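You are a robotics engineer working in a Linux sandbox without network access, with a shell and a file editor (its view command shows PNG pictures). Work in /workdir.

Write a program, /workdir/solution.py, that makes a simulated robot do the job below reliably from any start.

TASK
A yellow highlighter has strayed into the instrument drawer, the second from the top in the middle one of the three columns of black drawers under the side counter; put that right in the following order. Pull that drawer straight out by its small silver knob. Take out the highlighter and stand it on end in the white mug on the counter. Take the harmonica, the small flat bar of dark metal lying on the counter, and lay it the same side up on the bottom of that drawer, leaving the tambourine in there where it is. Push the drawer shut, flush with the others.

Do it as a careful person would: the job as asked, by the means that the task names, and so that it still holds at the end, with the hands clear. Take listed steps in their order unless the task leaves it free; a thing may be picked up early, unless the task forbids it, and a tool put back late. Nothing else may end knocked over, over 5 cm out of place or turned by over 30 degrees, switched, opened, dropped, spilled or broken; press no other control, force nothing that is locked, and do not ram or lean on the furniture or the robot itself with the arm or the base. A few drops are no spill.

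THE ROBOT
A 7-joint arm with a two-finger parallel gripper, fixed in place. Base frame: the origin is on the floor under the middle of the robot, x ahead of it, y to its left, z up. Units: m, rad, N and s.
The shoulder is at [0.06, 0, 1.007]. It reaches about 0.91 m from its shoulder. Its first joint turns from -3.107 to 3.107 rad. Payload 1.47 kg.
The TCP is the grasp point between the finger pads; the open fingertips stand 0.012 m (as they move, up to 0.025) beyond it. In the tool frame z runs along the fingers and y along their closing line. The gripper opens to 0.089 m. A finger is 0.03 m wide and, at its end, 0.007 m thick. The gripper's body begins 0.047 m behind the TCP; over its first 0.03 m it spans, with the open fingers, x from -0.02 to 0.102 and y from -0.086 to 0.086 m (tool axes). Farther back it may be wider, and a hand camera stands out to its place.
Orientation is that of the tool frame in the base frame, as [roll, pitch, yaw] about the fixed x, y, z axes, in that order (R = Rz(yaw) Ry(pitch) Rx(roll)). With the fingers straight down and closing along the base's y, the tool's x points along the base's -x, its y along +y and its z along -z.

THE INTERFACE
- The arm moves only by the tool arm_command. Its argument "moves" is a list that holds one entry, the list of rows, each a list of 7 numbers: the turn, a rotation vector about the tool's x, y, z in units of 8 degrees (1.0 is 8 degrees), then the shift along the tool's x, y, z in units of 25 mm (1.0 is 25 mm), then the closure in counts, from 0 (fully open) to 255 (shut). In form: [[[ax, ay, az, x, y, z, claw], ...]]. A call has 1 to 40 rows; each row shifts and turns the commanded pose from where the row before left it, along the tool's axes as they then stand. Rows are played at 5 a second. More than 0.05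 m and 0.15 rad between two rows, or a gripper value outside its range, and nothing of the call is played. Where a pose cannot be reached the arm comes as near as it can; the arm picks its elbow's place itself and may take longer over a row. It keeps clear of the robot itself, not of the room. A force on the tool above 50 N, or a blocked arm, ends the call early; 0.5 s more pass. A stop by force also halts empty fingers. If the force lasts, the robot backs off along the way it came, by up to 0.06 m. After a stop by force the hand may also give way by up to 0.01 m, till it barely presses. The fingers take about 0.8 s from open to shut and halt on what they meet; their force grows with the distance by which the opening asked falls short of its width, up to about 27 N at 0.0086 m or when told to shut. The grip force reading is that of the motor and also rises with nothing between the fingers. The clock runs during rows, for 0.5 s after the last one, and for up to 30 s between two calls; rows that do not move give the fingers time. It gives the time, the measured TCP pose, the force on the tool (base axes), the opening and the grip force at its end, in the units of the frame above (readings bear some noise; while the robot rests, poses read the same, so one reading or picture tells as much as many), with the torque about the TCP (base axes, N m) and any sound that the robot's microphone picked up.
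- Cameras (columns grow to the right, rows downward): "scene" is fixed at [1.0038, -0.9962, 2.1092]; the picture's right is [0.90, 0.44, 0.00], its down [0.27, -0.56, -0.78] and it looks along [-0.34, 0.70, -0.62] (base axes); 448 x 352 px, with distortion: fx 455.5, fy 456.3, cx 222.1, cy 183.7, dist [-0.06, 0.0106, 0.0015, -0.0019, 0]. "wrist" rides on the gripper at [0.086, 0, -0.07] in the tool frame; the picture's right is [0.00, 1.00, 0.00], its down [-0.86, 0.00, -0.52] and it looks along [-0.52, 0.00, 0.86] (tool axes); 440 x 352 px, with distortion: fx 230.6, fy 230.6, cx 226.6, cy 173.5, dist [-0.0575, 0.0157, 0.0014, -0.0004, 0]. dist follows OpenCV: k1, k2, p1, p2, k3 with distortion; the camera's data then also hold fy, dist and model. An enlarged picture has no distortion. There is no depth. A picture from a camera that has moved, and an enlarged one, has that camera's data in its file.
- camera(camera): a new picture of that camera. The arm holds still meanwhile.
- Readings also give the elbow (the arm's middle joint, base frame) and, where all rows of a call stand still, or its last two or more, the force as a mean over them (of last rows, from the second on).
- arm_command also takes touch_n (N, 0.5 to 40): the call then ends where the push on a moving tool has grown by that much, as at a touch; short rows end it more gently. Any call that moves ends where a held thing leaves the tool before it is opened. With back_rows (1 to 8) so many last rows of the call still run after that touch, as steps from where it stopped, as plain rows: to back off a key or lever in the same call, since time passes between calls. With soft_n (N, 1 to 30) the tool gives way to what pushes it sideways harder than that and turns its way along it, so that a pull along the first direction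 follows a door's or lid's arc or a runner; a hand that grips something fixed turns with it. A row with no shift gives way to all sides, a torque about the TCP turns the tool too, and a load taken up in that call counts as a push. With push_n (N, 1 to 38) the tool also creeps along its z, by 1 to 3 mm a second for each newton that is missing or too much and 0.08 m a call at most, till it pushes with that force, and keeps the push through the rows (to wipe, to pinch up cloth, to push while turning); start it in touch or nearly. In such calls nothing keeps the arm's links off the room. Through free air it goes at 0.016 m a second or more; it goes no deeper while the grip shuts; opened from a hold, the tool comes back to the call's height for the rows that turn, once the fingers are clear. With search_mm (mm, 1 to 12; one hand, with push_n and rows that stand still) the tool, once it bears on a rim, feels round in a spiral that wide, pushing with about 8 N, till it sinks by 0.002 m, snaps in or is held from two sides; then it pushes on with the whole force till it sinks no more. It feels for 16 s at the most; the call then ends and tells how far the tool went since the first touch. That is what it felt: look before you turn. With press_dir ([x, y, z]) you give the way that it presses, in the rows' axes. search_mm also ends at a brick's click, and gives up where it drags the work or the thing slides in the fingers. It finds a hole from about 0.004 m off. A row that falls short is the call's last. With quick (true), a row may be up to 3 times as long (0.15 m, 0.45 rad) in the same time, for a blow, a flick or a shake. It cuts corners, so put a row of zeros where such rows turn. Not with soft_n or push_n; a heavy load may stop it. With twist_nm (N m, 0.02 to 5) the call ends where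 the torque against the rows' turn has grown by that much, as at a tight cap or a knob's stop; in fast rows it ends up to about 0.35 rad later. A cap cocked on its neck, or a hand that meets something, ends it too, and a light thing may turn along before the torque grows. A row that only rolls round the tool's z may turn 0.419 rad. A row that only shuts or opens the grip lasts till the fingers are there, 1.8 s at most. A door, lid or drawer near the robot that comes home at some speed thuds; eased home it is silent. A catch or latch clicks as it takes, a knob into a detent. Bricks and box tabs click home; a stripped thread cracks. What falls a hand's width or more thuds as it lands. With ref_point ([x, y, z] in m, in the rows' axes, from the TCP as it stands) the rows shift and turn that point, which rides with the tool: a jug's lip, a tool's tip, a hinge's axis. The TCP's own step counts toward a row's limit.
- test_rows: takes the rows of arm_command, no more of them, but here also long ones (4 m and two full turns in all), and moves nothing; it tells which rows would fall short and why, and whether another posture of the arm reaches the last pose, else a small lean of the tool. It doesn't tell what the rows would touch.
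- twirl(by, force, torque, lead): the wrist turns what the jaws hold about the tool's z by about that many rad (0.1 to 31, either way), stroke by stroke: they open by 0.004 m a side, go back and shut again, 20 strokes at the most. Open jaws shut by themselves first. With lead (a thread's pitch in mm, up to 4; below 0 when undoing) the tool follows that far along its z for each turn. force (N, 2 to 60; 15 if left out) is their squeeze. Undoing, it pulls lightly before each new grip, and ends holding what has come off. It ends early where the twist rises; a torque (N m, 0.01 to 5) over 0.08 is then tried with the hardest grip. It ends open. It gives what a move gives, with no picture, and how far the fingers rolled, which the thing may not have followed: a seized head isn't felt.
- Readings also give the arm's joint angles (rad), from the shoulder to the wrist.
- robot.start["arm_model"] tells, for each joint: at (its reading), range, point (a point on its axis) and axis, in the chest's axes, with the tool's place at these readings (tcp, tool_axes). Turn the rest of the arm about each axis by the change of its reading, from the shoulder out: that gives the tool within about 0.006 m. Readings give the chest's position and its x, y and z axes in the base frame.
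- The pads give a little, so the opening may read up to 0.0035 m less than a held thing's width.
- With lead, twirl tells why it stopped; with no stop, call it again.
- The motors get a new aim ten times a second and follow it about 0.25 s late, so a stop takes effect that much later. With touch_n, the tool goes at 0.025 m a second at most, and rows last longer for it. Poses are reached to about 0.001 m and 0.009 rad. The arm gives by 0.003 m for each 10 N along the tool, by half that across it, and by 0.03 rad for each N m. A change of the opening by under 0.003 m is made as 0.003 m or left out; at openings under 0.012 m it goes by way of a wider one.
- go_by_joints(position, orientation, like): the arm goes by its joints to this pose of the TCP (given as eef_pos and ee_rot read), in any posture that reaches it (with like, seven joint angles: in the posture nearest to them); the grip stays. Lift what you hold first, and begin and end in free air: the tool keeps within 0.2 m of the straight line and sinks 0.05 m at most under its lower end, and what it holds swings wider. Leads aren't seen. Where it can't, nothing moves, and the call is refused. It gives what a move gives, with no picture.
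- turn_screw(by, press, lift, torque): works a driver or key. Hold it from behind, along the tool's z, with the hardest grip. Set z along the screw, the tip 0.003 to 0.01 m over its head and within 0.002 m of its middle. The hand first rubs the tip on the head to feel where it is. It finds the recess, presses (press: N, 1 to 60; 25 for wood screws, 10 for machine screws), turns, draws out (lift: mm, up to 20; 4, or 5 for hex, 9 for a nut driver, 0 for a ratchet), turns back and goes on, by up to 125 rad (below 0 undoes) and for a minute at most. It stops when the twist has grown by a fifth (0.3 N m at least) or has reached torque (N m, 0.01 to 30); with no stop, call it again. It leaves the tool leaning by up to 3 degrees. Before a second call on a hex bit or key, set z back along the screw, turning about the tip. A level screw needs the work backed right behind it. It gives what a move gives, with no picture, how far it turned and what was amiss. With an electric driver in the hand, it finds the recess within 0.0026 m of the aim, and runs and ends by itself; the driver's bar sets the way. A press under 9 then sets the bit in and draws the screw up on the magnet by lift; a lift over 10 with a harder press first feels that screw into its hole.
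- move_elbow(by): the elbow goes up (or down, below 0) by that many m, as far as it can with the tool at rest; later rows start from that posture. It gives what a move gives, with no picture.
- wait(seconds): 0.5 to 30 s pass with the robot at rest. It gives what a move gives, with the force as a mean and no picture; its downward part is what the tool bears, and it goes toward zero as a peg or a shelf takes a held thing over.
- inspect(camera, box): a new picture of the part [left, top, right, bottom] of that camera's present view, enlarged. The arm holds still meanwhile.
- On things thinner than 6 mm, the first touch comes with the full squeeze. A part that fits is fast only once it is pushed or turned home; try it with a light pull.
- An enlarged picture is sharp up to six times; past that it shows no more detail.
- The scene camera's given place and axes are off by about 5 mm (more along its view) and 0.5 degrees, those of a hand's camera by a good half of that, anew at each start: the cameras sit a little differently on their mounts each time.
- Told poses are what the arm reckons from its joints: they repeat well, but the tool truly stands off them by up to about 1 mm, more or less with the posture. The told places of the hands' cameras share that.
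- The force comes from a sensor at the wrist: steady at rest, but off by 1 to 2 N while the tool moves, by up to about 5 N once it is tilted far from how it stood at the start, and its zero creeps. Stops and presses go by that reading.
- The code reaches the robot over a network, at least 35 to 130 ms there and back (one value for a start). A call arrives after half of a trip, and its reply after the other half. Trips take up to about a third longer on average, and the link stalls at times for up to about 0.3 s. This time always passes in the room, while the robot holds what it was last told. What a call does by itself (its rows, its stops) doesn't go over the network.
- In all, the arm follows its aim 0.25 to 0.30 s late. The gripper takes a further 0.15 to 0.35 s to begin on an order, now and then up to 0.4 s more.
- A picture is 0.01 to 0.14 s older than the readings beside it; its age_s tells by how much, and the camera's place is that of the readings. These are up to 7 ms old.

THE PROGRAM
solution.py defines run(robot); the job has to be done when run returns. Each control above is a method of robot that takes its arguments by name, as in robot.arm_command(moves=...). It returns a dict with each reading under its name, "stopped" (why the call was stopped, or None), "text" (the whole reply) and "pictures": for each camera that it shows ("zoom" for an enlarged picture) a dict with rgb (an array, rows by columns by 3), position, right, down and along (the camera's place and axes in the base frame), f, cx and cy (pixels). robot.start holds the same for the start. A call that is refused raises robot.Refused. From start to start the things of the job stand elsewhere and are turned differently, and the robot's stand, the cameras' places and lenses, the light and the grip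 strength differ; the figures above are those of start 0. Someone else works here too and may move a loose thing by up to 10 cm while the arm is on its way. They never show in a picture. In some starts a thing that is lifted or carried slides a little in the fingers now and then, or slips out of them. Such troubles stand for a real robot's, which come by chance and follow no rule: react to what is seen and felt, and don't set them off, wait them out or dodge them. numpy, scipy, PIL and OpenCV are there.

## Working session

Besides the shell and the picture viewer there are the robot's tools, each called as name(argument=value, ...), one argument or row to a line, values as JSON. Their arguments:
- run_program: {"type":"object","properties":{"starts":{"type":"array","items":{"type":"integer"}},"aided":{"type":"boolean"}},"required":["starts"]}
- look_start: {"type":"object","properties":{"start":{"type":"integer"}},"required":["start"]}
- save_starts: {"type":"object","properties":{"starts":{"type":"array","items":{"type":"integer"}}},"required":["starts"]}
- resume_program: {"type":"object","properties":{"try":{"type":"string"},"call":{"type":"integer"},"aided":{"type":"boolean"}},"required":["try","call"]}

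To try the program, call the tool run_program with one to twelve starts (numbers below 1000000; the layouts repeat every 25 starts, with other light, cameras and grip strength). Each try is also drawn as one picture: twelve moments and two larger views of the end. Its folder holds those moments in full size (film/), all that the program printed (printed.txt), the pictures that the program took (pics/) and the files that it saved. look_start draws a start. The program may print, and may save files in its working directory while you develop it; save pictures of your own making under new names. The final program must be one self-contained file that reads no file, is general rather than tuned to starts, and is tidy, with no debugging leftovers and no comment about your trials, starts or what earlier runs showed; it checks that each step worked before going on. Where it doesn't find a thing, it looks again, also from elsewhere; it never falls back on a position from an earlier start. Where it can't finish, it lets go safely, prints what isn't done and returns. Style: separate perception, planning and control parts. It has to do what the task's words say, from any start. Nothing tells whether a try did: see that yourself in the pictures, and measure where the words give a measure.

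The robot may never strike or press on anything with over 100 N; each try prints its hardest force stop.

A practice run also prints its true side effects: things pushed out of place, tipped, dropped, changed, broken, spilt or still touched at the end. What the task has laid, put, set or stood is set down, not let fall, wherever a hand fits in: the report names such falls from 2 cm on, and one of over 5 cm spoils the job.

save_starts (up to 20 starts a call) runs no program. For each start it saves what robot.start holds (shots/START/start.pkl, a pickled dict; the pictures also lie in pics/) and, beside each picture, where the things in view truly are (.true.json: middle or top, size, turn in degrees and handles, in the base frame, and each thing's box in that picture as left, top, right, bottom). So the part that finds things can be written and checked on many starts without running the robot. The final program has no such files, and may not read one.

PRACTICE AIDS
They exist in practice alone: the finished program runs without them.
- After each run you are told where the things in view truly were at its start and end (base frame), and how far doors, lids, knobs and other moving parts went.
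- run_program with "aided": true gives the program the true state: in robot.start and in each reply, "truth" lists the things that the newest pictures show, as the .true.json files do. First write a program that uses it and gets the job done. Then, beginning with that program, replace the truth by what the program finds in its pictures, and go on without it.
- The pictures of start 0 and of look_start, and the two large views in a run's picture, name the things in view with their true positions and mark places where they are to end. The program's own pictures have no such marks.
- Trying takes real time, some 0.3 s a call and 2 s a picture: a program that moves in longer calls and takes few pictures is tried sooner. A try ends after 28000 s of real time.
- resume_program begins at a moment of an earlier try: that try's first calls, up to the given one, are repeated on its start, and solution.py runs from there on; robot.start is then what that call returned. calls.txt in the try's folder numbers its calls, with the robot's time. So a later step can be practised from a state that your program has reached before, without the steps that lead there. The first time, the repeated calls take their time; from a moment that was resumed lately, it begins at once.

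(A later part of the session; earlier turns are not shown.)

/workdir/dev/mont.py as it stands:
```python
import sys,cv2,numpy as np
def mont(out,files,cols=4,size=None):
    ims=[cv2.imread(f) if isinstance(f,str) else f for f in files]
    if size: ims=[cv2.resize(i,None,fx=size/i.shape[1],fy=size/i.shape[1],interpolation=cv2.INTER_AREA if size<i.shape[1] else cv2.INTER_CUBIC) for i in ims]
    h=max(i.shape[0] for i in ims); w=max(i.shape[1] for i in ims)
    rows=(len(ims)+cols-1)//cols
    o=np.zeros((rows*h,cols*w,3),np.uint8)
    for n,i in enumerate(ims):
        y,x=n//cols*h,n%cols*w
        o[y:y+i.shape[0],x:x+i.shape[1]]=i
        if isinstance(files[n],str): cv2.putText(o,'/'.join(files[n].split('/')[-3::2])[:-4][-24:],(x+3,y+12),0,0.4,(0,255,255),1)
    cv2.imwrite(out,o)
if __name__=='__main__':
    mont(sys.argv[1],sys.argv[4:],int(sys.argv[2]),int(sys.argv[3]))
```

```bash
cd /workdir && sed -n 1,330p src/p2_plan.py
```

```text
# ======================================================================================
# Planning
# ======================================================================================

def ball_chain(start, end, radius, spacing=None):
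    """Balls (x, y, z, radius) that fill a rod."""
    start, end = np.asarray(start, float), np.asarray(end, float)
    count = 1 + int(np.ceil(np.linalg.norm(end - start) / (spacing or radius)))
    return [(*point, radius) for point in np.linspace(start, end, count)]


def fingertip_reach(opening):
    """How far the fingertips stand beyond the TCP; the fingers swing on links."""
    return np.interp(opening, (0, 0.019, 0.037, 0.054, 0.072, 0.089),
                     (0.0237, 0.0247, 0.0242, 0.0222, 0.018, 0.012))


def finger_balls(opening):
    """The two fingers with their links, as balls in the tool frame."""
    tip, half = fingertip_reach(opening), opening / 2
    link_y = np.interp(opening, (0, 0.037, 0.089), (0.046, 0.063, 0.080))
    link_z = np.interp(opening, (0, 0.037, 0.089), (-0.044, -0.050, -0.068))
    balls = []
    for side in (-1, 1):
        for x in (-0.0125, 0.0125):
            y = side * (half + 0.0035)
            balls += ball_chain((x, y, tip - 0.0035), (x, y, tip - 0.037), 0.0036, 0.009)
        y = side * (half + 0.007)
        balls += ball_chain((0, y, tip - 0.014), (0, y, tip - 0.036), 0.008)
        knuckle = (0, side * (half + 0.011), tip - 0.047)
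        balls += [(x, *knuckle[1:], 0.008) for x in (-0.008, 0.008)]
        balls += ball_chain(knuckle, (0, side * link_y, link_z), 0.009, 0.012)[1:]
    return np.array(balls)


def palm_balls():
    """The gripper's body, the block on its back and the camera, as balls in the tool frame."""
    balls = ball_chain((0, -0.034, -0.066), (0, 0.034, -0.066), 0.0245)
    balls += ball_chain((0, -0.025, -0.095), (0, 0.025, -0.095), 0.031)
    balls += ball_chain((0, -0.014, -0.132), (0, 0.014, -0.132), 0.037)
    balls += [(0, 0, -0.168, 0.041), (0, -0.042, -0.165, 0.012)]
    balls += [(-0.04, 0, z, 0.022) for z in (-0.094, -0.11)]
    balls += [(0.093, 0, -0.083, 0.02)] + ball_chain((0.045, 0, -0.118), (0.07, 0, -0.1), 0.01, 0.013)
    return np.array(balls)


class Kinematics:
    """The arm's joints and the balls that cover its links; works on many postures at once."""

    # (joint that carries it, from, to, radius), in the chest's axes with all joints at zero
    LINKS = (
        (1, (0.06, 0.087, 0.0), (0.06, 0.087, 0.11), 0.053),
        (2, (0.06, 0.0, 0.12), (0.06, 0.0, 0.22), 0.052),
        (2, (0.08, 0.0, 0.26), (0.1125, 0.0, 0.293), 0.053),
        (3, (0.1125, -0.08, 0.293), (0.035, -0.08, 0.38), 0.05),
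        (3, (0.035, -0.03, 0.39), (0.035, 0.0, 0.48), 0.048),
        (4, (0.035, -0.015, 0.52), (0.035, -0.065, 0.575), 0.046),
        (4, (0.035, -0.065, 0.61), (0.035, -0.06, 0.6355), 0.044),
        (5, (0.035, 0.0, 0.6355), (-0.041, 0.0, 0.6355), 0.046),
        (5, (-0.041, 0.0, 0.66), (-0.041, 0.0, 0.69), 0.043),
        (5, (0.0, 0.0, 0.675), (0.0, 0.0, 0.675), 0.035),
    )

    def __init__(self, start):
        model = start["arm_model"]
        self.low, self.high = np.array(model["range"]).T
        self.chest = pose(start["chest position"])
        axes, points, undo = [], [], np.eye(4)
        for axis, point, angle in zip(unit(model["axis"]), np.array(model["point"]), model["at"]):
            axes.append(undo[:3, :3] @ axis)
            points.append(apply(undo, point))
            back = turn(axis, -angle)
            undo = undo @ pose(point - back @ point, back)
        self.axes, self.points = np.array(axes), np.array(points)
        self.crosses = np.array([np.cross(np.eye(3), axis) for axis in self.axes])
        tool_axes = Rotation.from_matrix(np.array(model["tool_axes"]).T).as_matrix()
        self.tool = undo @ pose(model["tcp"], tool_axes)
        balls = [(joint, ball) for joint, *rod in self.LINKS for ball in ball_chain(*rod)]
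        self.ball_joints = np.array([joint for joint, _ in balls])
        self.balls = np.array([ball for _, ball in balls])
        self.place_base(np.eye(4))

    def place_base(self, base):
        """Says where the robot's base frame lies in the working frame."""
        self.base = base
        self.root = base @ self.chest

    def links(self, postures):
        angles = np.atleast_2d(postures)[:, :, None, None]
        rotations = (np.eye(3) + np.sin(angles) * self.crosses
                     + (1 - np.cos(angles)) * (self.crosses @ self.crosses))
        frames = np.zeros((len(angles), 7, 4, 4))
        frames[..., :3, :3], frames[..., 3, 3] = rotations, 1
        frames[..., :3, 3] = self.points - np.einsum("njab,jb->nja", rotations, self.points)
        frames[:, 0] = self.root @ frames[:, 0]
        for joint in range(1, 7):
            frames[:, joint] = frames[:, joint - 1] @ frames[:, joint]
        return frames

    def tcp(self, postures):
        return self.links(postures)[:, 6] @ self.tool

    def solve(self, targets, seeds, rounds=30):
        """The postures nearest the seeds that reach the targets, and which of them do."""
        postures = np.array(np.atleast_2d(seeds), float)
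        for _ in range(rounds + 1):
            frames = self.links(postures)
            tool = frames[:, 6] @ self.tool
            rotation = targets[..., :3, :3] @ tool[:, :3, :3].transpose(0, 2, 1)
            error = np.hstack([targets[..., :3, 3] - tool[:, :3, 3],
                               0.3 * Rotation.from_matrix(rotation).as_rotvec()])
            reached = np.linalg.norm(error, axis=1) < 3e-4
            if reached.all():
                break
            axes = np.einsum("njab,jb->nja", frames[..., :3, :3], self.axes)
            points = np.einsum("njab,jb->nja", frames[..., :3, :3], self.points) + frames[..., :3, 3]
            jacobian = np.concatenate([np.cross(axes, tool[:, None, :3, 3] - points), 0.3 * axes], 2)
            gram = jacobian.transpose(0, 2, 1) @ jacobian + 2e-4 * np.eye(6)
            step = (jacobian @ np.linalg.solve(gram, error[..., None]))[..., 0]
            step /= np.maximum(1, np.abs(step).max(1, keepdims=True) / 0.4)
            postures = np.clip(postures + step * ~reached[:, None], self.low, self.high)
        return postures, reached


class Solids:
    """A set of upright boxes, rods and upright rings that tells how far points are from it."""

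    def __init__(self, boxes=(), rods=(), rings=()):
        self.boxes, self.rods, self.rings = list(boxes), list(rods), list(rings)

    def __add__(self, other):
        return Solids(self.boxes + other.boxes, self.rods + other.rods, self.rings + other.rings)

    @staticmethod
    def box(xs, ys, zs):
        spans = np.array([xs, ys, zs], float)
        return Solids(boxes=[(spans.mean(1), np.ptp(spans, axis=1) / 2, 0.0)])

    @staticmethod
    def turned_box(centre, size, yaw):
        return Solids(boxes=[(np.asarray(centre, float), np.asarray(size) / 2, yaw)])

    @staticmethod
    def rod(radius, *points):
        points = np.array(points, float)
        return Solids(rods=[(a, b, radius) for a, b in zip(points, points[1:])])

    @staticmethod
    def ring(centre, radii, zs):
        middle = np.array([centre[0], centre[1], np.mean(zs)])
        return Solids(rings=[(middle, np.mean(radii), np.ptp(radii) / 2, np.ptp(zs) / 2)])

    def distance(self, points):
        x, y, z = np.moveaxis(np.asarray(points, np.float32), -1, 0).copy()
        nearest = np.full(x.shape, np.inf, np.float32)

        def meet(*overs):
            outside = np.sqrt(sum(np.maximum(over, 0) ** 2 for over in overs))
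            np.minimum(nearest, outside + np.minimum(np.maximum.reduce(overs), 0), out=nearest)

        for centre, half, yaw in self.boxes:
            (cx, cy, cz), (hx, hy, hz) = centre.tolist(), half.tolist()
            u, v = x - cx, y - cy
            if yaw:
                cos, sin = float(np.cos(yaw)), float(np.sin(yaw))
                u, v = cos * u + sin * v, cos * v - sin * u
            meet(np.abs(u) - hx, np.abs(v) - hy, np.abs(z - cz) - hz)
        for centre, radius, half_wall, half_height in self.rings:
            cx, cy, cz = centre.tolist()
            meet(np.abs(np.hypot(x - cx, y - cy) - float(radius)) - float(half_wall),
                 np.abs(z - cz) - float(half_height))
        for start, end, radius in self.rods:
            (ax, ay, az), (dx, dy, dz) = start.tolist(), (end - start).tolist()
            u, v, w = x - ax, y - ay, z - az
            t = np.clip((u * dx + v * dy + w * dz) / (dx * dx + dy * dy + dz * dz), 0, 1)
            gap = np.sqrt((u - t * dx) ** 2 + (v - t * dy) ** 2 + (w - t * dz) ** 2) - float(radius)
            np.minimum(nearest, gap, out=nearest)
        return nearest


def stand_solids():
    """The robot's plate, column and camera mast, in the base frame."""
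    return (Solids.box((-0.15, 0.17), (-0.145, 0.215), (0.685, 0.74))
            + Solids.rod(0.1, (0, 0, 0), (0, 0, 0.62))
            + Solids.rod(0.032, (-0.095, 0.16, 0.74), (-0.09, 0.18, 1.45))
            + Solids.rod(0.085, (-0.06, 0.17, 1.5), (-0.05, 0.19, 1.52)))


def furniture_solids():
    """The cabinet, the walls and what stands and hangs by the counter's free stretch."""
    boom_foot, boom_top, boom_knee = (0.315, 0.549, 0.9), (0.226, 0.441, 1.508), (0.011, 0.09, 1.213)
    solids = (Solids.box((FRONT_X, 1), (-1.5, 0.6), (0, COUNTER_Z))
              + Solids.box((COUNTER_X[0], 1), (-1.5, 1), (COUNTER_Z - 0.036, COUNTER_Z))
              + Solids.box((COUNTER_X[1], 1), (-2, 2), (0, 3))
              + Solids.box((-2, 2), (0.81, 2), (0, 3))
              + Solids.ring((0.076, -0.035), (0, 0.07), (1.04, 1.145))  # neck of the jug
              + Solids.rod(0.02, boom_foot, boom_top, boom_knee)
              + Solids.rod(0.028, boom_knee, (-0.03, -0.14, 1.285))
              + Solids.rod(0.018, boom_knee, (-0.025, -0.055, 1.2), (-0.11, -0.26, 1.24))
              + Solids.rod(0.075, (-0.035, -0.19, 1.2), (-0.04, -0.22, 1.38)))  # microphone
    for spans in COUNTER_THINGS:
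        solids += Solids.box(*spans)
    for y, z in itertools.product((-COLUMN_PITCH, 0, COLUMN_PITCH), KNOB_HEIGHTS[:3]):
        if (y, z) != (0, KNOB_Z):
            solids += Solids.rod(0.009, (0, y, z), (FRONT_X, y, z))
    return solids


def drawer_solids(out):
    """The front, sides and bottom of the instrument drawer when it is out so far."""
    front, inside, bottom, rim = FRONT_X - out, DRAWER_INSIDE_X[0] - out, 0.488, 0.634
    solids = (Solids.box((front, front + 0.019), (-0.197, 0.197), (bottom, 0.664))
              + Solids.box((front, inside), (-0.19, 0.19), (bottom, rim))
              + Solids.box((front, 0.3), (-0.19, 0.19), (bottom, DRAWER_FLOOR_Z)))
    for side in (-1, 1):
        solids += Solids.box((front, 0.3), (side * DRAWER_HALF_WIDTH, side * 0.19), (bottom, rim))
    return solids


def mug_solids(mug):
    """The mug's wall and handle, a little enlarged."""
    heights = (COUNTER_Z, COUNTER_Z + MUG_HEIGHT + 0.001)
    length = MUG_HANDLE_REACH + 0.004 - MUG_RADIUS
    middle = mug.foot + level(mug.handle_yaw) * (MUG_RADIUS + length / 2) + Z * 0.05
    return (Solids.ring(mug.foot, (MUG_RADIUS - MUG_WALL - 0.003, MUG_RADIUS + 0.003), heights)
            + Solids.turned_box(middle, (length, 0.024, 0.08), mug.handle_yaw))


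def bar_solid(bar):
    return Solids.turned_box(bar.centre, np.add(bar.size, (0.006, 0.006, 0)), bar.yaw)


def tambourine_solid(centre):
    return Solids.ring(centre, (0, TAMBOURINE_RADIUS),
                       (DRAWER_FLOOR_Z, DRAWER_FLOOR_Z + TAMBOURINE_HEIGHT + 0.002))


def knob_solid(out):
    return Solids.rod(0.009, (-out, 0, KNOB_Z), (FRONT_X - out, 0, KNOB_Z))


@dataclass
class Setting:
    """What a move has to keep clear of, and the state of the hand while it is made."""
    room: Solids
    opening: float
    load: np.ndarray = None  # balls in the tool frame that cover a held thing


@dataclass
class Way:
    """One way to do a step: straight moves through a chain of poses, and how little it is liked."""
    chain: list
    cost: float = 0.0
    detail: object = None


class Planner:
    """Chooses postures and routes that keep the whole arm off the room and off itself."""

    LINK_MARGIN, PALM_MARGIN = 0.012, 0.003
    SELF_MARGIN, TRANSIT_MARGIN = 0.02, 0.018
    LIMIT_MARGIN = 0.12
    WRIST_BACK, WRIST_OFFSET, ARM_STRETCH = 0.247, 0.076, 0.649

    def __init__(self, kinematics):
        self.kinematics = kinematics
        self.stand = stand_solids()
        self.trunk = Solids.rod(0.062, (0.06, 0, 0.76), (0.06, 0, 1.0))
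        self.palm = palm_balls()
        self.random = np.random.default_rng(0)

    def hand_balls(self, setting):
        palm = self.palm + (0, 0, 0, self.PALM_MARGIN)
        parts = [palm, finger_balls(setting.opening)]
        return np.vstack(parts if setting.load is None else parts + [setting.load])

    def hand_room(self, tools, setting):
        """The least gap between the hand and the room, for each pose of the tool."""
        balls = self.hand_balls(setting)
        tools = np.asarray(tools)
        centres = balls[:, :3] @ tools[:, :3, :3].transpose(0, 2, 1) + tools[:, None, :3, 3]
        return (setting.room.distance(centres) - balls[:, 3]).min(1)

    def arm_room(self, postures, setting):
        """The least gap, beyond the margins, of the links to the room and of the robot to itself."""
        arm = self.kinematics
        frames = arm.links(postures)
        carriers = frames[:, arm.ball_joints]
        links = np.einsum("nkab,kb->nka", carriers[..., :3, :3], arm.balls[:, :3]) + carriers[..., :3, 3]
        gap = (setting.room.distance(links) - arm.balls[:, 3]).min(1) - self.LINK_MARGIN

        hand = self.hand_balls(setting)
        hand = np.vstack([hand[:len(self.palm)], hand[len(self.palm)::4] + (0, 0, 0, 0.008)])
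        tools = frames[:, 6] @ arm.tool
        hand_centres = hand[:, :3] @ tools[:, :3, :3].transpose(0, 2, 1) + tools[:, None, :3, 3]
        centres = np.concatenate([links, hand_centres], 1)
        radii = np.concatenate([arm.balls[:, 3], hand[:, 3]])
        joints = np.concatenate([arm.ball_joints, np.full(len(hand), 6)])
        in_base = apply(np.linalg.inv(arm.base), centres)
        own = (self.stand.distance(in_base) - radii).min(1)
        own = np.minimum(own, (self.trunk.distance(in_base[:, joints > 2]) - radii[joints > 2]).min(1))
        for near, far, allowance in ((joints <= 2, joints >= 4, 0), (joints == 4, joints == 6, 0.015)):
            apart = np.linalg.norm(centres[:, near, None] - centres[:, None, far], axis=-1)
            own = np.minimum(own, (apart - radii[near, None] - radii[far]).min((1, 2)) + allowance)
        return np.minimum(gap, own - self.SELF_MARGIN)

    def room(self, postures, setting):
        return np.minimum(self.arm_room(postures, setting),
                          self.hand_room(self.kinematics.tcp(postures), setting))

    def seeds(self, target, count):
        """Postures with the elbow up, spread round the bearing of a target."""
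        place = apply(np.linalg.inv(self.kinematics.root), target[:3, 3])
        seeds = self.random.uniform((-1.6, -0.9, -1.6, 0.5, -3, -1, -3), (1.6, 1.5, 1.6, 2.4, 3, 2.4, 3),
                                    (count, 7))
        seeds[:, 0] += np.arctan2(place[1], place[0] - 0.06)
        return np.clip(seeds, self.kinematics.low, self.kinematics.high)

    def strain(self, postures):
        """How awkward postures are: near a joint's end, stretched out, or with the elbow down."""
        arm = self.kinematics
        spare = np.minimum(postures - arm.low, arm.high - postures)
        cost = (np.maximum(0, 1 - spare / 0.45) ** 2).sum(1)
        cost += 10.0 * (spare.min(1) < self.LIMIT_MARGIN)
        cost += np.maximum(0, 1 - (postures[:, 3] - 0.4) / 0.35) ** 2
        return cost + 0.15 * np.maximum(0, np.abs(postures[:, 2]) - 0.9) ** 2

    def follow(self, postures, targets, spare):
        """Plays a straight move from each posture to its target, the way the arm does.
```

```bash
cd /workdir && sed -n 331,613p src/p2_plan.py
```

```text
        spare(postures) tells how much room they have beyond what they need. Gives the last
        postures and a cost for each move, which is infinite where it is blocked or out of reach.
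        """
        postures = np.array(np.atleast_2d(postures))
        starts = self.kinematics.tcp(postures)
        shifts = targets[..., :3, 3] - starts[:, :3, 3]
        turns = Rotation.from_matrix(targets[..., :3, :3] @ starts[:, :3, :3].transpose(0, 2, 1)).as_rotvec()
        counts = np.ceil(np.maximum(np.linalg.norm(shifts, axis=1) / 0.03,
                                    np.linalg.norm(turns, axis=1) / 0.12) + 1e-9)
        costs = np.zeros(len(postures))
        for row in itertools.count(1):
            live = np.flatnonzero((row <= counts) & np.isfinite(costs))
            if not len(live):
                return postures, costs
            share, aims = row / counts[live, None], starts[live]
            aims[:, :3, 3] += share * shifts[live]
            aims[:, :3, :3] = Rotation.from_rotvec(share * turns[live]).as_matrix() @ aims[:, :3, :3]
            moved, reached = self.kinematics.solve(aims, postures[live], 8)
            room, strain = spare(moved), self.strain(moved)
            good = (reached & (np.abs(moved - postures[live]).max(1) < 0.4) & (room > 0)
                    & (strain < np.maximum(10, self.strain(postures[live]))))
            cost = strain + 2 * np.maximum(0, 1 - room / 0.03) ** 2
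            costs[live] = np.where(good, np.maximum(costs[live], cost), np.inf)
            postures[live] = moved

    def follow_chain(self, postures, chains, setting):
        """The cost of going on from each posture through its chain, with the hand's room left out."""
        postures, costs = np.array(np.atleast_2d(postures)), np.zeros(len(np.atleast_2d(postures)))
        chains = np.broadcast_to(chains, (len(postures), *np.shape(chains)[-3:]))
        for corner in range(chains.shape[1]):
            live = np.isfinite(costs)
            if live.any():
                postures[live], cost = self.follow(postures[live], chains[live, corner],
                                                   lambda moved: self.arm_room(moved, setting))
                costs[live] = np.maximum(costs[live], cost)
        return costs

    def postures_for(self, chain, setting, near, count=60):
        """Postures to begin a chain of straight moves in, as (cost, posture), the best first."""
        seeds = np.vstack([near, self.seeds(chain[0], count)])
        postures, reached = self.kinematics.solve(chain[0], seeds)
        postures = postures[reached]
        if not len(postures):
            return []
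        costs = self.follow_chain(postures, chain, setting) + 0.15 * np.linalg.norm(postures - near, axis=1)
        return [(costs[i], postures[i]) for i in np.argsort(costs) if costs[i] < 10]

    def wrist_fits(self, tools, setting):
        """A quick test for each pose of the tool: the wrist is in reach and clear of the room."""
        tools = np.asarray(tools)
        wrists = tools[:, :3, 3] - self.WRIST_BACK * tools[:, :3, 2]
        offsets = wrists - apply(self.kinematics.root, self.kinematics.points[1])
        along = np.einsum("na,na->n", offsets, tools[:, :3, 2])
        across = np.sqrt(np.maximum(0, (offsets ** 2).sum(1) - along ** 2))
        return ((np.hypot(along, across - self.WRIST_OFFSET) < self.ARM_STRETCH)
                & (setting.room.distance(wrists) > 0.046 + self.LINK_MARGIN))

    def hand_fits(self, ways, setting):
        """The ways in which the hand touches nothing, the tight ones made dearer, the best first."""
        if not ways:
            return []
        corners = np.array([way.chain for way in ways]).reshape(-1, 4, 4)
        good = self.wrist_fits(corners, setting)
        good[good] = self.hand_room(corners[good], setting) > 0
        fitting = []
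        for way in itertools.compress(ways, good.reshape(len(ways), -1).all(1)):
            poses = np.array(way.chain[:1] + [between for start, end in zip(way.chain, way.chain[1:])
                                              for between in poses_between(start, end, 0.012, 0.1)])
            raised = poses.copy()
            raised[:, 2, 3] += 0.012
            room, beside = self.hand_room(np.concatenate([poses, raised]), setting).reshape(2, -1).min(1)
            if room > 0:
                tightness = 3 * max(0, 1 - beside / 0.012) ** 2
                fitting.append(Way(way.chain, way.cost + tightness, way.detail))
        return sorted(fitting, key=lambda way: way.cost)

    def choices(self, ways, setting, near, wanted=lambda way: True):
        """(way, posture to begin it in) for the ways that the arm can go, the best first."""
        found, kinds = [], 0
        for way in itertools.islice(filter(wanted, self.hand_fits(ways, setting)), 150):
            if kinds >= 10 or (found and way.cost > min(cost for cost, _, _ in found)):
                break
            postures = self.postures_for(way.chain, setting, near)[:6]
            found += [(way.cost + cost, way, posture) for cost, posture in postures]
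            kinds += bool(postures)
        return [(way, posture) for _, way, posture in sorted(found, key=lambda entry: entry[0])]

    def transit_spare(self, start, goals, setting):
        """The room that postures have to spare on a route; less is asked for near its two ends."""
        arm = self.kinematics
        ends = np.concatenate([arm.tcp(start), goals])
        marks = np.array([(0, 0, 0), (0.09, 0, -0.08), (0, 0, -0.15)])
        end_marks = marks @ ends[:, :3, :3].transpose(0, 2, 1) + ends[:, None, :3, 3]
        floors = np.zeros(len(ends))
        floors[0] = min(0, self.room(start, setting)[0]) - 0.001

        def spare(postures):
            tools = arm.tcp(postures)
            now = marks @ tools[:, :3, :3].transpose(0, 2, 1) + tools[:, None, :3, 3]
            away = np.linalg.norm(now[:, None] - end_marks, axis=-1).max(2)
            needed = np.minimum(self.TRANSIT_MARGIN, (floors + 0.15 * away).min(1))
            return self.room(postures, setting) - needed

        return spare

    def route(self, start, choices, setting, transit, places=None):
        """Clear straight moves to the beginning of one of the chosen ways, as (way, poses), or None.

        The setting holds for the way, transit for getting there. The tool passes near the places,
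        if some are given.
        """
        spare = self.transit_spare(start, np.array([way.chain[0] for way, _ in choices]), transit)
        plans = [(0, 0.0)] if places is None else []
        for looseness in (0.3, 0.6, 1.0, 1.0, 1.4):
            plans += [(stops, looseness) for stops in ((1, 2, 3) if places is None else (len(places),))]
        best = (np.inf, None)
        for number, (stops, looseness) in enumerate(plans):
            best = min(best, self.try_routes(start, choices, setting, spare, places, stops, looseness),
                       key=lambda entry: entry[0])
            if best[0] < choices[0][0].cost + 1.5 + 0.6 * number:
                break
        return best[1]

    def try_routes(self, start, choices, setting, spare, places, stops, looseness):
        """Sends a swarm of routes from stop to stop, breeding the clear ones; gives (cost, the best)."""
        arm, noise = self.kinematics, self.random.normal
        count = 80 if stops else len(choices)
        picks = np.arange(count) % len(choices)
        chains = np.array([way.chain for way, _ in choices])
        goals = np.array([posture for _, posture in choices])
        postures, costs = np.tile(start, (count, 1)), np.zeros(count)
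        paths = np.zeros((count, 0, 4, 4))
        for stop in range(stops + 1):
            if stop == stops:
                targets = chains[picks, 0]
            else:
                pace = np.minimum(1, np.exp(noise(0, 0.6 * looseness, (count, 7))) / (stops - stop + 1))
                targets = arm.tcp(postures + pace * (goals[picks] - postures)
                                  + noise(0, 0.35 * looseness, (count, 7)))
                if places is None:
                    pull = self.random.uniform(0, looseness, (count, 1)).clip(0, 1)
                    targets[:, :3, 3] += pull * (self.random.uniform(*OPEN_SPACE, (count, 3)) - targets[:, :3, 3])
                else:
                    targets[:, :3, 3] = places[stop] + noise(0, 0.02 * looseness, (count, 3))
            moved, cost = self.follow(postures, targets, spare)
            costs = costs + 0.4 * cost + 0.1 * np.linalg.norm(moved - postures, axis=1)
            postures, paths = moved, np.concatenate([paths, targets[:, None]], 1)
            kept = np.flatnonzero(np.isfinite(costs))
            if not len(kept):
                return np.inf, None
            if stop < stops:
                kept = np.resize(kept[np.argsort(costs[kept])][:count // 2], count)
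            postures, costs, paths, picks = postures[kept], costs[kept], paths[kept], picks[kept]
        costs += self.follow_chain(postures, chains[picks], setting) + [choices[pick][0].cost for pick in picks]
        best = np.argmin(costs)
        return costs[best], ((choices[picks[best]][0], list(paths[best])) if costs[best] < np.inf else None)

    def still_clear(self, posture, poses, way, setting, transit):
        """Whether the rest of a route, and the way after it, can be gone from this posture."""
        spare = self.transit_spare(posture, np.array(way.chain[:1]), transit)
        for target in poses:
            posture, cost = self.follow(posture, target, lambda moved: spare(moved) + 0.005)
            if cost[0] == np.inf:
                return False
        return self.follow_chain(posture, way.chain, setting)[0] < np.inf


def look_ways(target, heading, slant, distance):
    """Poses from which the hand camera sees a target above the fingers, best from the given side.

    The slant is the angle of the line of sight from straight down.
    """
    sight = unit((-0.37, 0, 0.93))
    ways = []
    for swing, tilt, stretch in itertools.product((0, -0.25, 0.25, -0.5, 0.5, -0.9, 0.9),
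                                                  (0, -0.15, 0.15, 0.3, 0.5), (1, 0.85, 1.2)):
        axes = hand_axes(heading + swing, slant + tilt - np.arctan2(-sight[0], sight[2]))
        place = target - axes @ (HAND_CAMERA + sight * distance * stretch)
        ways.append(Way([pose(place, axes)], 2 * abs(swing) + 3 * abs(tilt) + 3 * abs(stretch - 1)))
    return ways


def knob_ways(out_now, out_after):
    """Ways to take the knob from its sides and slide the drawer: before, on, slid, off."""
    ways = []
    for lean in (0.55, 0.7, 0.85, 1.0):
        axes = hand_axes(0, lean)
        grasp = pose(np.array([-out_now, 0, KNOB_Z]) - axes[:, 2] * 0.013 + axes[:, 0] * 0.003, axes)
        slid, back = shifted(grasp, X * (out_now - out_after)), -axes[:, 2] * 0.06
        ways.append(Way([shifted(grasp, back), grasp, slid, shifted(slid, back)], abs(lean - 0.8)))
    return ways


def bar_grasp(bar, heading, lean, along, camera_leads):
    """The pose that takes a lying bar by its sides, the fingers leaning toward a heading.

    The pads' middle is so far along that heading from the bar's middle, and they end just over the ground.
    """
    axes = hand_axes(heading + np.pi, -lean) if camera_leads else hand_axes(heading, lean)
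    tip = fingertip_reach(bar.size[1])
    height = bar.ground + 0.0015 + tip * np.cos(lean) + PAD_HALF_WIDTH * abs(np.sin(lean))
    ahead = along - (height - bar.centre[2]) * np.tan(lean)
    return pose(np.append(bar.centre[:2], height) + level(heading) * ahead, axes)


def bar_frame(bar, heading):
    return pose(bar.centre, turn(Z, heading))


def bar_balls(size, held):
    """Balls that cover a bar whose frame (x along it) is given in the tool frame."""
    length, width, height = size
    radius, spread = height / 2, (width - height) / 2
    balls = np.array([ball for y in {-spread, spread} for ball in ball_chain(
        (radius - length / 2, y, 0), (length / 2 - radius, y, 0), radius, 1.5 * radius)])
    return np.column_stack([apply(held, balls[:, :3]), balls[:, 3]])


def end_grasp_ways(bar):
    """Ways down to the highlighter's end, leaning toward the other end, which goes into the mug.

    Their detail, as of all grasps, is the held bar's frame in the tool frame.
    """
    ways = []
    for heading, camera_leads, lean, inset in itertools.product(
            (bar.yaw, bar.yaw + np.pi), (False, True), (0.05, 0.1, 0.15, 0.2), (0.016, 0.02)):
        grasp = bar_grasp(bar, heading, lean, inset - bar.size[0] / 2, camera_leads)
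        ways.append(Way([shifted(grasp, Z * 0.085), grasp], 3 * abs(lean - 0.15) + 60 * (inset - 0.016),
                        np.linalg.inv(grasp) @ bar_frame(bar, heading)))
    return ways


def middle_grasp_ways(bar, skew=0.0):
    """Ways to take a bar by its sides, best upright and by its middle.

    A hand that comes askew turns the bar square as it shuts.
    """
    ways = []
    for heading, twist, lean, along in itertools.product(
            (bar.yaw, bar.yaw + np.pi), {-skew, skew}, np.linspace(-1, 1, 11), (0, -0.015, 0.015, -0.03, 0.03)):
        grip = bar.centre + level(heading) * along
        square = Bar(grip - level(heading + twist) * along, heading + twist, bar.size)
        grasp = bar_grasp(square, square.yaw, lean, along, False)
        ways.append(Way([shifted(grasp, -grasp[:3, 2] * 0.07 + Z * 0.01), grasp], 2.5 * abs(lean) + 30 * abs(along),
                        np.linalg.inv(grasp) @ bar_frame(square, square.yaw)))
    return ways


def mug_stand_pose(mug, held, heading):
    """The tool's pose that stands the held highlighter in the mug, the fingers toward a heading."""
    pointing = np.sign(held[2, 2])  # the bar's z points back at the hand
    facing = level(heading) * pointing
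    axes = np.column_stack([-Z, np.cross(facing, -Z), facing])
    centre = mug.foot + Z * (MUG_FLOOR + HIGHLIGHTER_SIZE[0] / 2)
    return pose(centre, axes) @ np.linalg.inv(held)


def mug_ways(mug, held):
    """Ways into the mug: a look at it, over it, nearly down in it, and back up."""
    ways = []
    for heading in np.radians(np.arange(-120, 61, 12)):
        stand = mug_stand_pose(mug, held, heading)
        over = shifted(stand, Z * (MUG_HEIGHT - MUG_FLOOR + 0.022))
        camera_below = stand[2, 0] < 0
        for lean, back in ((0.65, 0.04), (0.8, 0.07)):
            axes = hand_axes(heading, lean) if camera_below else over[:3, :3]
            look = pose(mug.foot + Z * (over[2, 3] - COUNTER_Z) - level(heading) * back, axes)
            ways.append(Way([look, over, shifted(stand, Z * 0.003)], 0.2 * abs(heading + 0.3) + (lean - 0.65), heading))
    return ways


def drawer_lay_ways(held, size, out):
    """Ways to lay a held bar on the drawer's bottom, best lengthwise and in the open."""
    ways = []
    for x, y, yaw in itertools.product(np.arange(0.09, 0.25, 0.015) - out, np.arange(-0.105, 0.106, 0.015),
                                       np.radians((0, 90, 180, 270))):
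        bar = Bar(np.array([x, y, DRAWER_FLOOR_Z + size[2] / 2 + 0.003]), yaw, size)
        lay = bar_frame(bar, yaw) @ np.linalg.inv(held)
        ways.append(Way([shifted(lay, Z * 0.15), lay], 2 * abs(x + out - 0.155), bar))
    return ways
```

```bash
cd /workdir && cat src/p3_control.py dev/build.sh dev/hooks.py dev/x2.py dev/fake.py dev/lib.py dev/show.py
```

```text
# ======================================================================================
# Control
# ======================================================================================

class Arm:
    """Moves the arm and reads its senses, all in the cabinet frame."""

    TURN_UNIT, SHIFT_UNIT, ROWS_PER_CALL = np.radians(8), 0.025, 40

    def __init__(self, robot):
        self.robot = robot
        self.kinematics = Kinematics(robot.start)
        self.reading = robot.start
        self.claw = 0

    @property
    def base(self):
        return self.kinematics.base

    @property
    def tool(self):
        axes = Rotation.from_euler("xyz", self.reading["ee_rot"]).as_matrix()
        return self.base @ pose(self.reading["eef_pos"], axes)

    @property
    def posture(self):
        return np.array(self.reading["joint angles"])

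    @property
    def force(self):
        return self.base[:3, :3] @ self.reading["force"]

    @property
    def opening(self):
        return self.reading["width"]

    def note(self, reading):
        self.reading = reading
        trace(self, reading)  #DEV
        return reading["stopped"]

    def play(self, rows, **options):
        for first in range(0, len(rows), self.ROWS_PER_CALL):
            part = [[float(value) for value in row] for row in rows[first:first + self.ROWS_PER_CALL]]
            stopped = self.note(self.robot.arm_command(moves=[part], **options))
            if stopped:
                return stopped
        return None

    def glide(self, *targets, step=0.025, swing=0.1, **options):
        """Moves the tool straight through the targets; tells why it stopped early, if it did."""
        rows, here = [], self.tool
        for target in targets:
            for there in poses_between(here, target, step, swing):
                change = np.linalg.inv(here) @ there
                rotation = Rotation.from_matrix(change[:3, :3]).as_rotvec()
                rows.append([*rotation / self.TURN_UNIT, *change[:3, 3] / self.SHIFT_UNIT, self.claw])
                here = there
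        return self.play(rows, **options)

    def set_opening(self, opening):
        self.claw = int(round(255 * np.clip(1 - opening / FULL_OPENING, 0, 1)))
        self.play([[0, 0, 0, 0, 0, 0, self.claw]])


#!/bin/bash
# usage: build.sh [experiment file]   |   build.sh final
cd /workdir
if [ "$1" = final ]; then cat src/p*.py | grep -v '#DEV' > solution.py
else cat src/p*.py dev/hooks.py $1 > solution.py; fi
python3 -m py_compile solution.py && rm -rf __pycache__
import pickle, time, sys
np.set_printoptions(precision=4, suppress=True, linewidth=220)
SHOTS = []
LOG = open('log.txt', 'w', buffering=1)
def log(*a): print(*a, file=LOG)
def trace(arm, o):
    T = arm.tool
    log('   t=%.1f' % o['clock'], 'p', T[:3, 3], 'z', T[:3, 2].round(2), 'F', arm.force.round(1), 'w', o['width'], o['grip_force'], 'q', np.round(o['joint angles'], 2), o['stopped'] or '', [l for l in o['text'].split('\n') if 'sound' in l or 'heard' in l] or '')
def things(o):
    return {x['name']: x for x in o.get('truth', [])}
def true_base(o):
    dr = things(o)['centre second drawer']; k = np.array(dr['handles'][0]); a = -unit(dr['axis']); k = k + a * dr['now']
    return np.linalg.inv(pose([k[0], k[1], 0], np.column_stack([a, np.cross(Z, a), Z])))
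def keep(arm, o, tag):
    SHOTS.append(dict(tag=tag, pic=list(o['pictures'].values())[0], base=arm.base.copy(), tool=arm.tool, reading={k: v for k, v in arm.reading.items() if k not in ('pictures', 'truth')}, truth=o.get('truth')))
def dump():
    pickle.dump(SHOTS, open('shots.pkl', 'wb'))
class Job:
    def __init__(s,robot):
        s.robot=robot; s.arm=Arm(robot); s.arm.kinematics.place_base(true_base(robot.start)); s.P=Planner(s.arm.kinematics)
        s.T={}; s.see(robot.start); s.fixed=furniture_solids()
    def see(s,o):
        B=s.arm.base; dy=np.arctan2(B[1,0],B[0,0])
        for n,t in things(o).items():
            if n in ('mug','harmonica','highlighter','highlighter cap','tambourine'):
                t=dict(t); t['c']=apply(B,t['centre']); t['y']=np.radians(t['yaw'])+dy
                if n not in s.T or np.linalg.norm(s.T[n]['c']-t['c'])>0.003: log('TRUTH',n,t['c'],round(np.degrees(t['y'])),t['tilt'])
                s.T[n]=t
    def shot(s,tag,target=None,radius=0.08,cam='wrist'):
        if target is None: o=s.robot.camera(camera=cam)
        else:
            if cam=='wrist': T=s.arm.tool; p=apply(T,(0.086,0,-0.07)); R=np.array([[0,1,0],[-.856,0,-.517],[-.517,0,.856]])@T[:3,:3].T; d=s.robot.start['pictures'][cam]
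            else: d=s.robot.start['pictures'][cam]; p=apply(s.arm.base,d['position']); R=np.array([d['right'],d['down'],d['along']])@s.arm.base[:3,:3].T
            q=R@(target-p); u=q[:2]/q[2]*d['f']+(d['cx'],d['cy']); r=radius/q[2]*d['f']; h,w=d['rgb'].shape[:2]
            box=[int(np.clip(u[0]-r*1.25,0,w-20)),int(np.clip(u[1]-r,0,h-20)),int(np.clip(u[0]+r*1.25,20,w)),int(np.clip(u[1]+r,20,h))]
            o=s.robot.inspect(camera=cam,box=box)
        keep(s.arm,o,tag); s.see(o)
    def mug(s):
        t=s.T['mug']; c=t['c']-0.019*level(t['y']); c[2]=COUNTER_Z; return Mug(c,t['y'])
    def harm(s):
        t=s.T['harmonica']; c=t['c'].copy(); c[2]=(COUNTER_Z if c[2]>.8 else DRAWER_FLOOR_Z)+.0105; return Bar(c,t['y'],HARMONICA_SIZE)
    def hl(s):
        a,b=s.T['highlighter']['c'],s.T['highlighter cap']['c']; yaw=np.arctan2(*(b-a)[1::-1]); c=a+level(yaw)*0.0078; c[2]=DRAWER_FLOOR_Z+.008
        return Bar(c,yaw,HIGHLIGHTER_SIZE)
    def reach(s,ways,S,via=None,SR=None):
        t=time.process_time(); ch=s.P.choices(ways,S,s.arm.posture); log('choices',len(ch),round(time.process_time()-t,2)); SR=SR or S
        if not ch: raise Trouble('no choice')
        for attempt in range(6):
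            r=via and s.P.route(s.arm.posture,ch,S,SR,np.array(via)) or s.P.route(s.arm.posture,ch,S,SR); via=None
            log(' route',r and len(r[1]),r and round(r[0].cost,2),round(time.process_time()-t,2))
            if not r: break
            way,poses=r
            while poses:
                T=poses.pop(0); q0=s.arm.posture; qp,_=s.P.follow(q0,T,lambda m:np.ones(len(m)))
                st=s.arm.glide(T); log('LEG',list(q0),list(s.arm.posture),'dev',(s.arm.posture-qp[0]).round(2))
                if st: log('STOP',st); break
                if not s.P.still_clear(s.arm.posture,poses,way,S,SR): log('REPLAN'); break
            else: return way
        raise Trouble('no way')
    def go(s):
        arm=s.arm; clutter=Solids.box((0,0.35),(0.05,0.5),(0.88,0.98))
        S=Setting(s.fixed+clutter+knob_solid(0),0.089)
        s.reach([Way([pose([-0.25,0.02,0.9],hand_axes(0,0.5))])],S); s.shot('front'); s.shot('scene',cam='scene')
        s.reach(look_ways(np.array([.14,.27,.9]),0.2,0.7,0.38),S); s.shot('survey1')
        s.shot('s1mug',s.T['mug']['c'],0.1);s.shot('s1harm',s.T['harmonica']['c'],0.08)
        s.reach(look_ways(np.array([.14,.25,.9]),-0.8,0.7,0.36),S); s.shot('survey2')
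        s.shot('s2mug',s.T['mug']['c'],0.1);s.shot('s2harm',s.T['harmonica']['c'],0.08)
        arm.set_opening(0.04); log('== open')
        w=s.reach(knob_ways(0,0.26),Setting(s.fixed+clutter,0.04)); s.shot('knob')
        arm.glide(w.chain[1],step=0.015); arm.set_opening(0)
        arm.glide(shifted(w.chain[2],X*0.008),step=0.014); arm.glide(shifted(w.chain[2],-X*0.006),step=0.002,touch_n=6)
        arm.set_opening(0.04); arm.glide(w.chain[3]); s.shot('knob_out')
        room=s.fixed+drawer_solids(0.26)+knob_solid(0.26)
        s.reach([Way([pose([-0.12,0.05,0.74],hand_axes(np.pi,-0.3))])],Setting(room+clutter,0.04)); s.shot('drawer')
        room=room+tambourine_solid(s.T['tambourine']['c']); log('== highlighter')
        w=s.reach(end_grasp_ways(s.hl()),Setting(room+clutter,0.04)); s.shot('hl_pre'); held=w.detail; log('held',held)
        arm.glide(shifted(w.chain[1],Z*0.01),step=0.015); arm.glide(w.chain[1],step=0.003,touch_n=5); arm.set_opening(0); s.shot('hl_grip')
        arm.glide(w.chain[0],step=0.012); s.shot('hl_lift')
        S=Setting(room+mug_solids(s.mug())+bar_solid(s.harm()),0.016,bar_balls(HIGHLIGHTER_SIZE,held))
        w=s.reach(mug_ways(s.mug(),held),S,via=[(-0.14,0.11,0.78),(-0.14,0.14,0.95),(-0.07,0.17,1.1)]); s.shot('mug_look'); s.shot('mug_look_scene',s.mug().foot+Z*.12,.16,'scene')
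        stand=mug_stand_pose(s.mug(),held,w.detail); over=shifted(stand,Z*0.109)
        arm.glide(over,step=0.015); s.shot('mug_over')
        arm.glide(shifted(stand,Z*0.008),step=0.005,touch_n=3); arm.glide(shifted(stand,-Z*0.008),step=0.001,touch_n=2.5); log('stand miss',arm.tool[:3,3]-stand[:3,3]); s.shot('mug_in'); s.shot('mug_in_scene',s.mug().foot+Z*.06,.1,'scene')
        arm.set_opening(0.04); s.shot('mug_rel'); arm.glide(shifted(arm.tool,Z*0.03-level(w.detail)*0.04),over,w.chain[0],step=0.012); s.shot('mug_after'); log('HL',s.T['highlighter']['c'],s.T['highlighter']['tilt'])
        room+=mug_solids(s.mug())+Solids.ring(s.mug().foot,(0,0.045),(0.9,1.015)); log('== harmonica')
        arm.set_opening(0.046)
        for i in range(3):
            h=s.harm()
            for skew,op in ((0,.046),(0,.038),(.35,.06),(.6,.075)):
                if s.P.choices(middle_grasp_ways(h,skew),Setting(room+bar_solid(h),op),arm.posture): break
            log('skew',skew,op); arm.set_opening(op)
            w=s.reach(middle_grasp_ways(h,skew),Setting(room+bar_solid(h),op)); s.shot('harm_pre'); held=w.detail; log('held',held)
            if np.linalg.norm(s.harm().centre-h.centre)<0.004: break
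        arm.glide(shifted(w.chain[1],-w.chain[1][:3,2]*0.01),step=0.015); arm.glide(w.chain[1],step=0.003,touch_n=5); arm.set_opening(0); s.shot('harm_grip')
        arm.glide(w.chain[0],step=0.012); s.shot('harm_lift')
        w=s.reach(drawer_lay_ways(held,HARMONICA_SIZE,0.26),Setting(room,0.046,bar_balls(HARMONICA_SIZE,held)),via=[(-0.05,0.17,1.0),(-0.12,0.14,0.96),(-0.12,0.11,0.8)]); s.shot('lay_pre'); log(w.detail)
        arm.glide(shifted(w.chain[1],Z*0.008),step=0.012); arm.glide(shifted(w.chain[1],-Z*0.01),step=0.0012,touch_n=2.5); log('lay miss',arm.tool[:3,3]-w.chain[1][:3,3])
        arm.set_opening(0.044); arm.glide(w.chain[0]); s.shot('lay_after'); log('== shut')
        w=s.reach(knob_ways(0.26,0),Setting(s.fixed+clutter,0.044),SR=Setting(room,0.044)); s.shot('knob2')
        arm.glide(w.chain[1],step=0.015); arm.set_opening(0)
        arm.glide(shifted(w.chain[2],-X*0.01),step=0.014); arm.glide(shifted(w.chain[2],X*0.008),step=0.0015,touch_n=6)
        arm.set_opening(0.04); arm.glide(w.chain[3]); s.shot('knob_end')
def run(robot):
    try: Job(robot).go()
    finally: dump()
"""Kinematic stand-in for planning tests."""
import sys,pickle,json,io,os,numpy as np,traceback,time
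from scipy.spatial.transform import Rotation
os.makedirs('/tmp/fake',exist_ok=True); os.chdir('/tmp/fake')
G={'__name__':'sol'}; sys.modules['sol']=sys.modules[__name__]; exec(open('/workdir/solution.py').read(),G)
class Fake:
    class Refused(Exception): pass
    def __init__(s,n):
        s.start=pickle.load(open(f'/workdir/shots/{n}/start.pkl','rb'))
        t={x['name']:x for c in ['scene','wrist'] for x in json.load(open(f'/workdir/shots/{n}/pics/000_{c}.true.json'))['things']}
        s.start['truth']=list(t.values()); s.K=G['Kinematics'](s.start); s.q=np.array(s.start['joint angles']); s.w=.089; s.calls=0
        Bi=np.linalg.inv(G['true_base'](s.start))
        for nme,c in (('highlighter',(-.083,.091,.512)),('highlighter cap',(-.034,.091,.512)),('tambourine',(-.026,-.06,.528))):
            s.start['truth'].append(dict(name=nme,centre=G['apply'](Bi,c).tolist(),yaw=0,tilt=90))
    def rd(s,stop=None):
        T=s.K.tcp(s.q)[0]; s.calls+=1
        return {'eef_pos':T[:3,3].tolist(),'ee_rot':Rotation.from_matrix(T[:3,:3]).as_euler('xyz').tolist(),'joint angles':s.q.tolist(),'force':[0,0,0],'width':s.w,'grip_force':0,'stopped':stop,'text':'','clock':0,'truth':s.start['truth']}
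    def arm_command(s,moves,**kw):
        T=s.K.tcp(s.q)[0]
        for r in moves[0]:
            T=T@G['pose'](np.array(r[3:6])*.025,Rotation.from_rotvec(np.array(r[:3])*np.radians(8)).as_matrix())
            q,ok=s.K.solve(T,s.q); s.q=q[0]; s.w=max(.016,.0889*(1-r[6]/255))
            if not ok[0]: print('  SHORT'); return s.rd('short')
        return s.rd()
    def go_by_joints(s,position,orientation,like): s.q=np.array(like); return s.rd()
    def camera(s,camera,**k): return {'pictures':{camera:s.start['pictures'][camera]},'truth':s.start['truth']}
    inspect=camera
if __name__=='__main__':
    G['dump']=lambda:None
    for n in map(int,sys.argv[1:]):
        G['LOG']=open(f'/tmp/fake/log{n}.txt','w',buffering=1); f=Fake(n); t=time.time()
        try: G['run'](f); r='ok'
        except Exception as e: r=traceback.format_exc().split('in go')[-1].split('\n')[1][:110]+repr(e)
        L=open(f'/tmp/fake/log{n}.txt').read()
        print(n,r,f.calls,round(time.time()-t,1),'routes',' '.join(l.split()[1]+'/'+l.split()[-1] for l in L.split('\n') if l.startswith(' route')),L.count('REPLAN'))
import sys,pickle,json,glob,time,os
import numpy as np, cv2
sys.path.insert(0,'/workdir/dev')
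from mont import mont
for f in sorted(glob.glob('/workdir/src/p[012]*.py')): exec(compile(open(f).read(),f,'exec'),globals())
np.set_printoptions(precision=1,suppress=True,linewidth=200)
def log(*a): print(*a)
def true_base_of(t):
    dr=t['centre second drawer']; k=np.array(dr['handles'][0]); a=-unit(dr['axis']); k=k+a*dr['now']
    return np.linalg.inv(pose([k[0],k[1],0],np.column_stack([a,np.cross(Z,a),Z])))
def start_of(n):
    s=pickle.load(open(f'/workdir/shots/{n}/start.pkl','rb'))
    t={x['name']:x for c in ['scene','wrist'] for x in json.load(open(f'/workdir/shots/{n}/pics/000_{c}.true.json'))['things']}
    return s,t
def runs(*pats):
    for p in pats:
        for f in sorted(glob.glob(f'/workdir/runs/{p}*/shots.pkl')):
            S=pickle.load(open(f,'rb')); T={}
            for s in S:
                B=s['base']; dy=np.arctan2(B[1,0],B[0,0]); s['seen']=set()
                for t in s['truth'] or []:
                    t=dict(t); s['seen'].add(t['name'])
                    if 'centre' in t: t['c']=apply(B,t['centre'])
                    if 'yaw' in t: t['y']=np.radians(t['yaw'])+dy
                    T[t['name']]=t
                s['T']=dict(T); s['view']=View(s['pic'],B)
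            if S: yield f.split('/')[-2],{s['tag']:s for s in S}
def tmug(s):
    t=s['T']['mug']; c=t['c']-0.019*level(t['y']); c[2]=COUNTER_Z; return Mug(c,t['y'])
def tharm(s):
    t=s['T']['harmonica']; c=t['c'].copy(); c[2]=(COUNTER_Z if c[2]>.8 else DRAWER_FLOOR_Z)+.0105; return Bar(c,t['y'],HARMONICA_SIZE)
def bgr(v): return v.rgb[:,:,::-1].astype(np.uint8).copy()
def ferr(F): return np.array([F[0,3]*1000,F[1,3]*1000,np.degrees(np.arctan2(F[1,0],F[0,0]))])
def toolview(s,off=0):
    v=View(s['pic'],np.linalg.inv(s['tool'])@s['base'],off); return v
def prep(s,off=np.zeros(3),tool=False):
    T=np.eye(4) if tool else s['tool']
    v=toolview(s,off) if tool else View(s['pic'],s['base'],s['tool'][:3,:3]@off); b=finger_balls(s['reading']['width'])
    if 'scene' not in s['tag']: v.hide_balls(np.column_stack([apply(T,b[:,:3]),b[:,3]+.001]))
    return v
def dang(a,b,per=360): return (np.degrees(a-b)+per/2)%per-per/2
def draw(v,outline,im=None,col=(0,255,0)):
    im=bgr(v) if im is None else im
    for p,w in zip(v.pixels(outline[0][0]),outline[2][0]):
        if abs(w)>.01 and v.holds(p): im[int(round(p[1])),int(round(p[0]))]=col if w>0 else (0,0,255)
    return im
import sys,pickle,glob,cv2,numpy as np
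sys.path.insert(0,'/workdir/dev')
from mont import mont
# show.py cols size run:tag,tag ...
ims=[]
for a in sys.argv[3:]:
    r,tags=a.split(':')
    for d in sorted(glob.glob(f'/workdir/runs/{r}*/shots.pkl')):
        for n,s in enumerate(pickle.load(open(d,'rb'))):
            if tags=='' or s['tag'] in tags.split(',') or str(n) in tags.split(','):
                im=s['pic']['rgb'][:,:,::-1].copy(); cv2.putText(im,f"{d.split('/')[-2]} {n} {s['tag']}",(3,12),0,.4,(0,255,255)); ims.append(im)
mont('/workdir/pics/m.png',ims,int(sys.argv[1]),int(sys.argv[2]))
```

```bash
cd /workdir && ls runs runs/012_37 && cat runs/012_37/printed.txt | head -30 && python3 dev/show.py 5 330 012_37: && cat runs/012_37/log.txt | cut -c1-220 | head -120
```

```text
runs:
002_start1
003_start0
004_start1
005_start1
006_start0
007_start1
007_start11
007_start14
007_start2
007_start3
007_start4
007_start7
007_start8
008_start0
009_start1
010_start7
011_start0
011_start2
011_start3
011_start34
011_start35
011_start36
011_start37
011_start5
011_start6
011_start8
012_start34
012_start37
012_start38
012_start39ls: cannot access 'runs/012_37': No such file or directory
```

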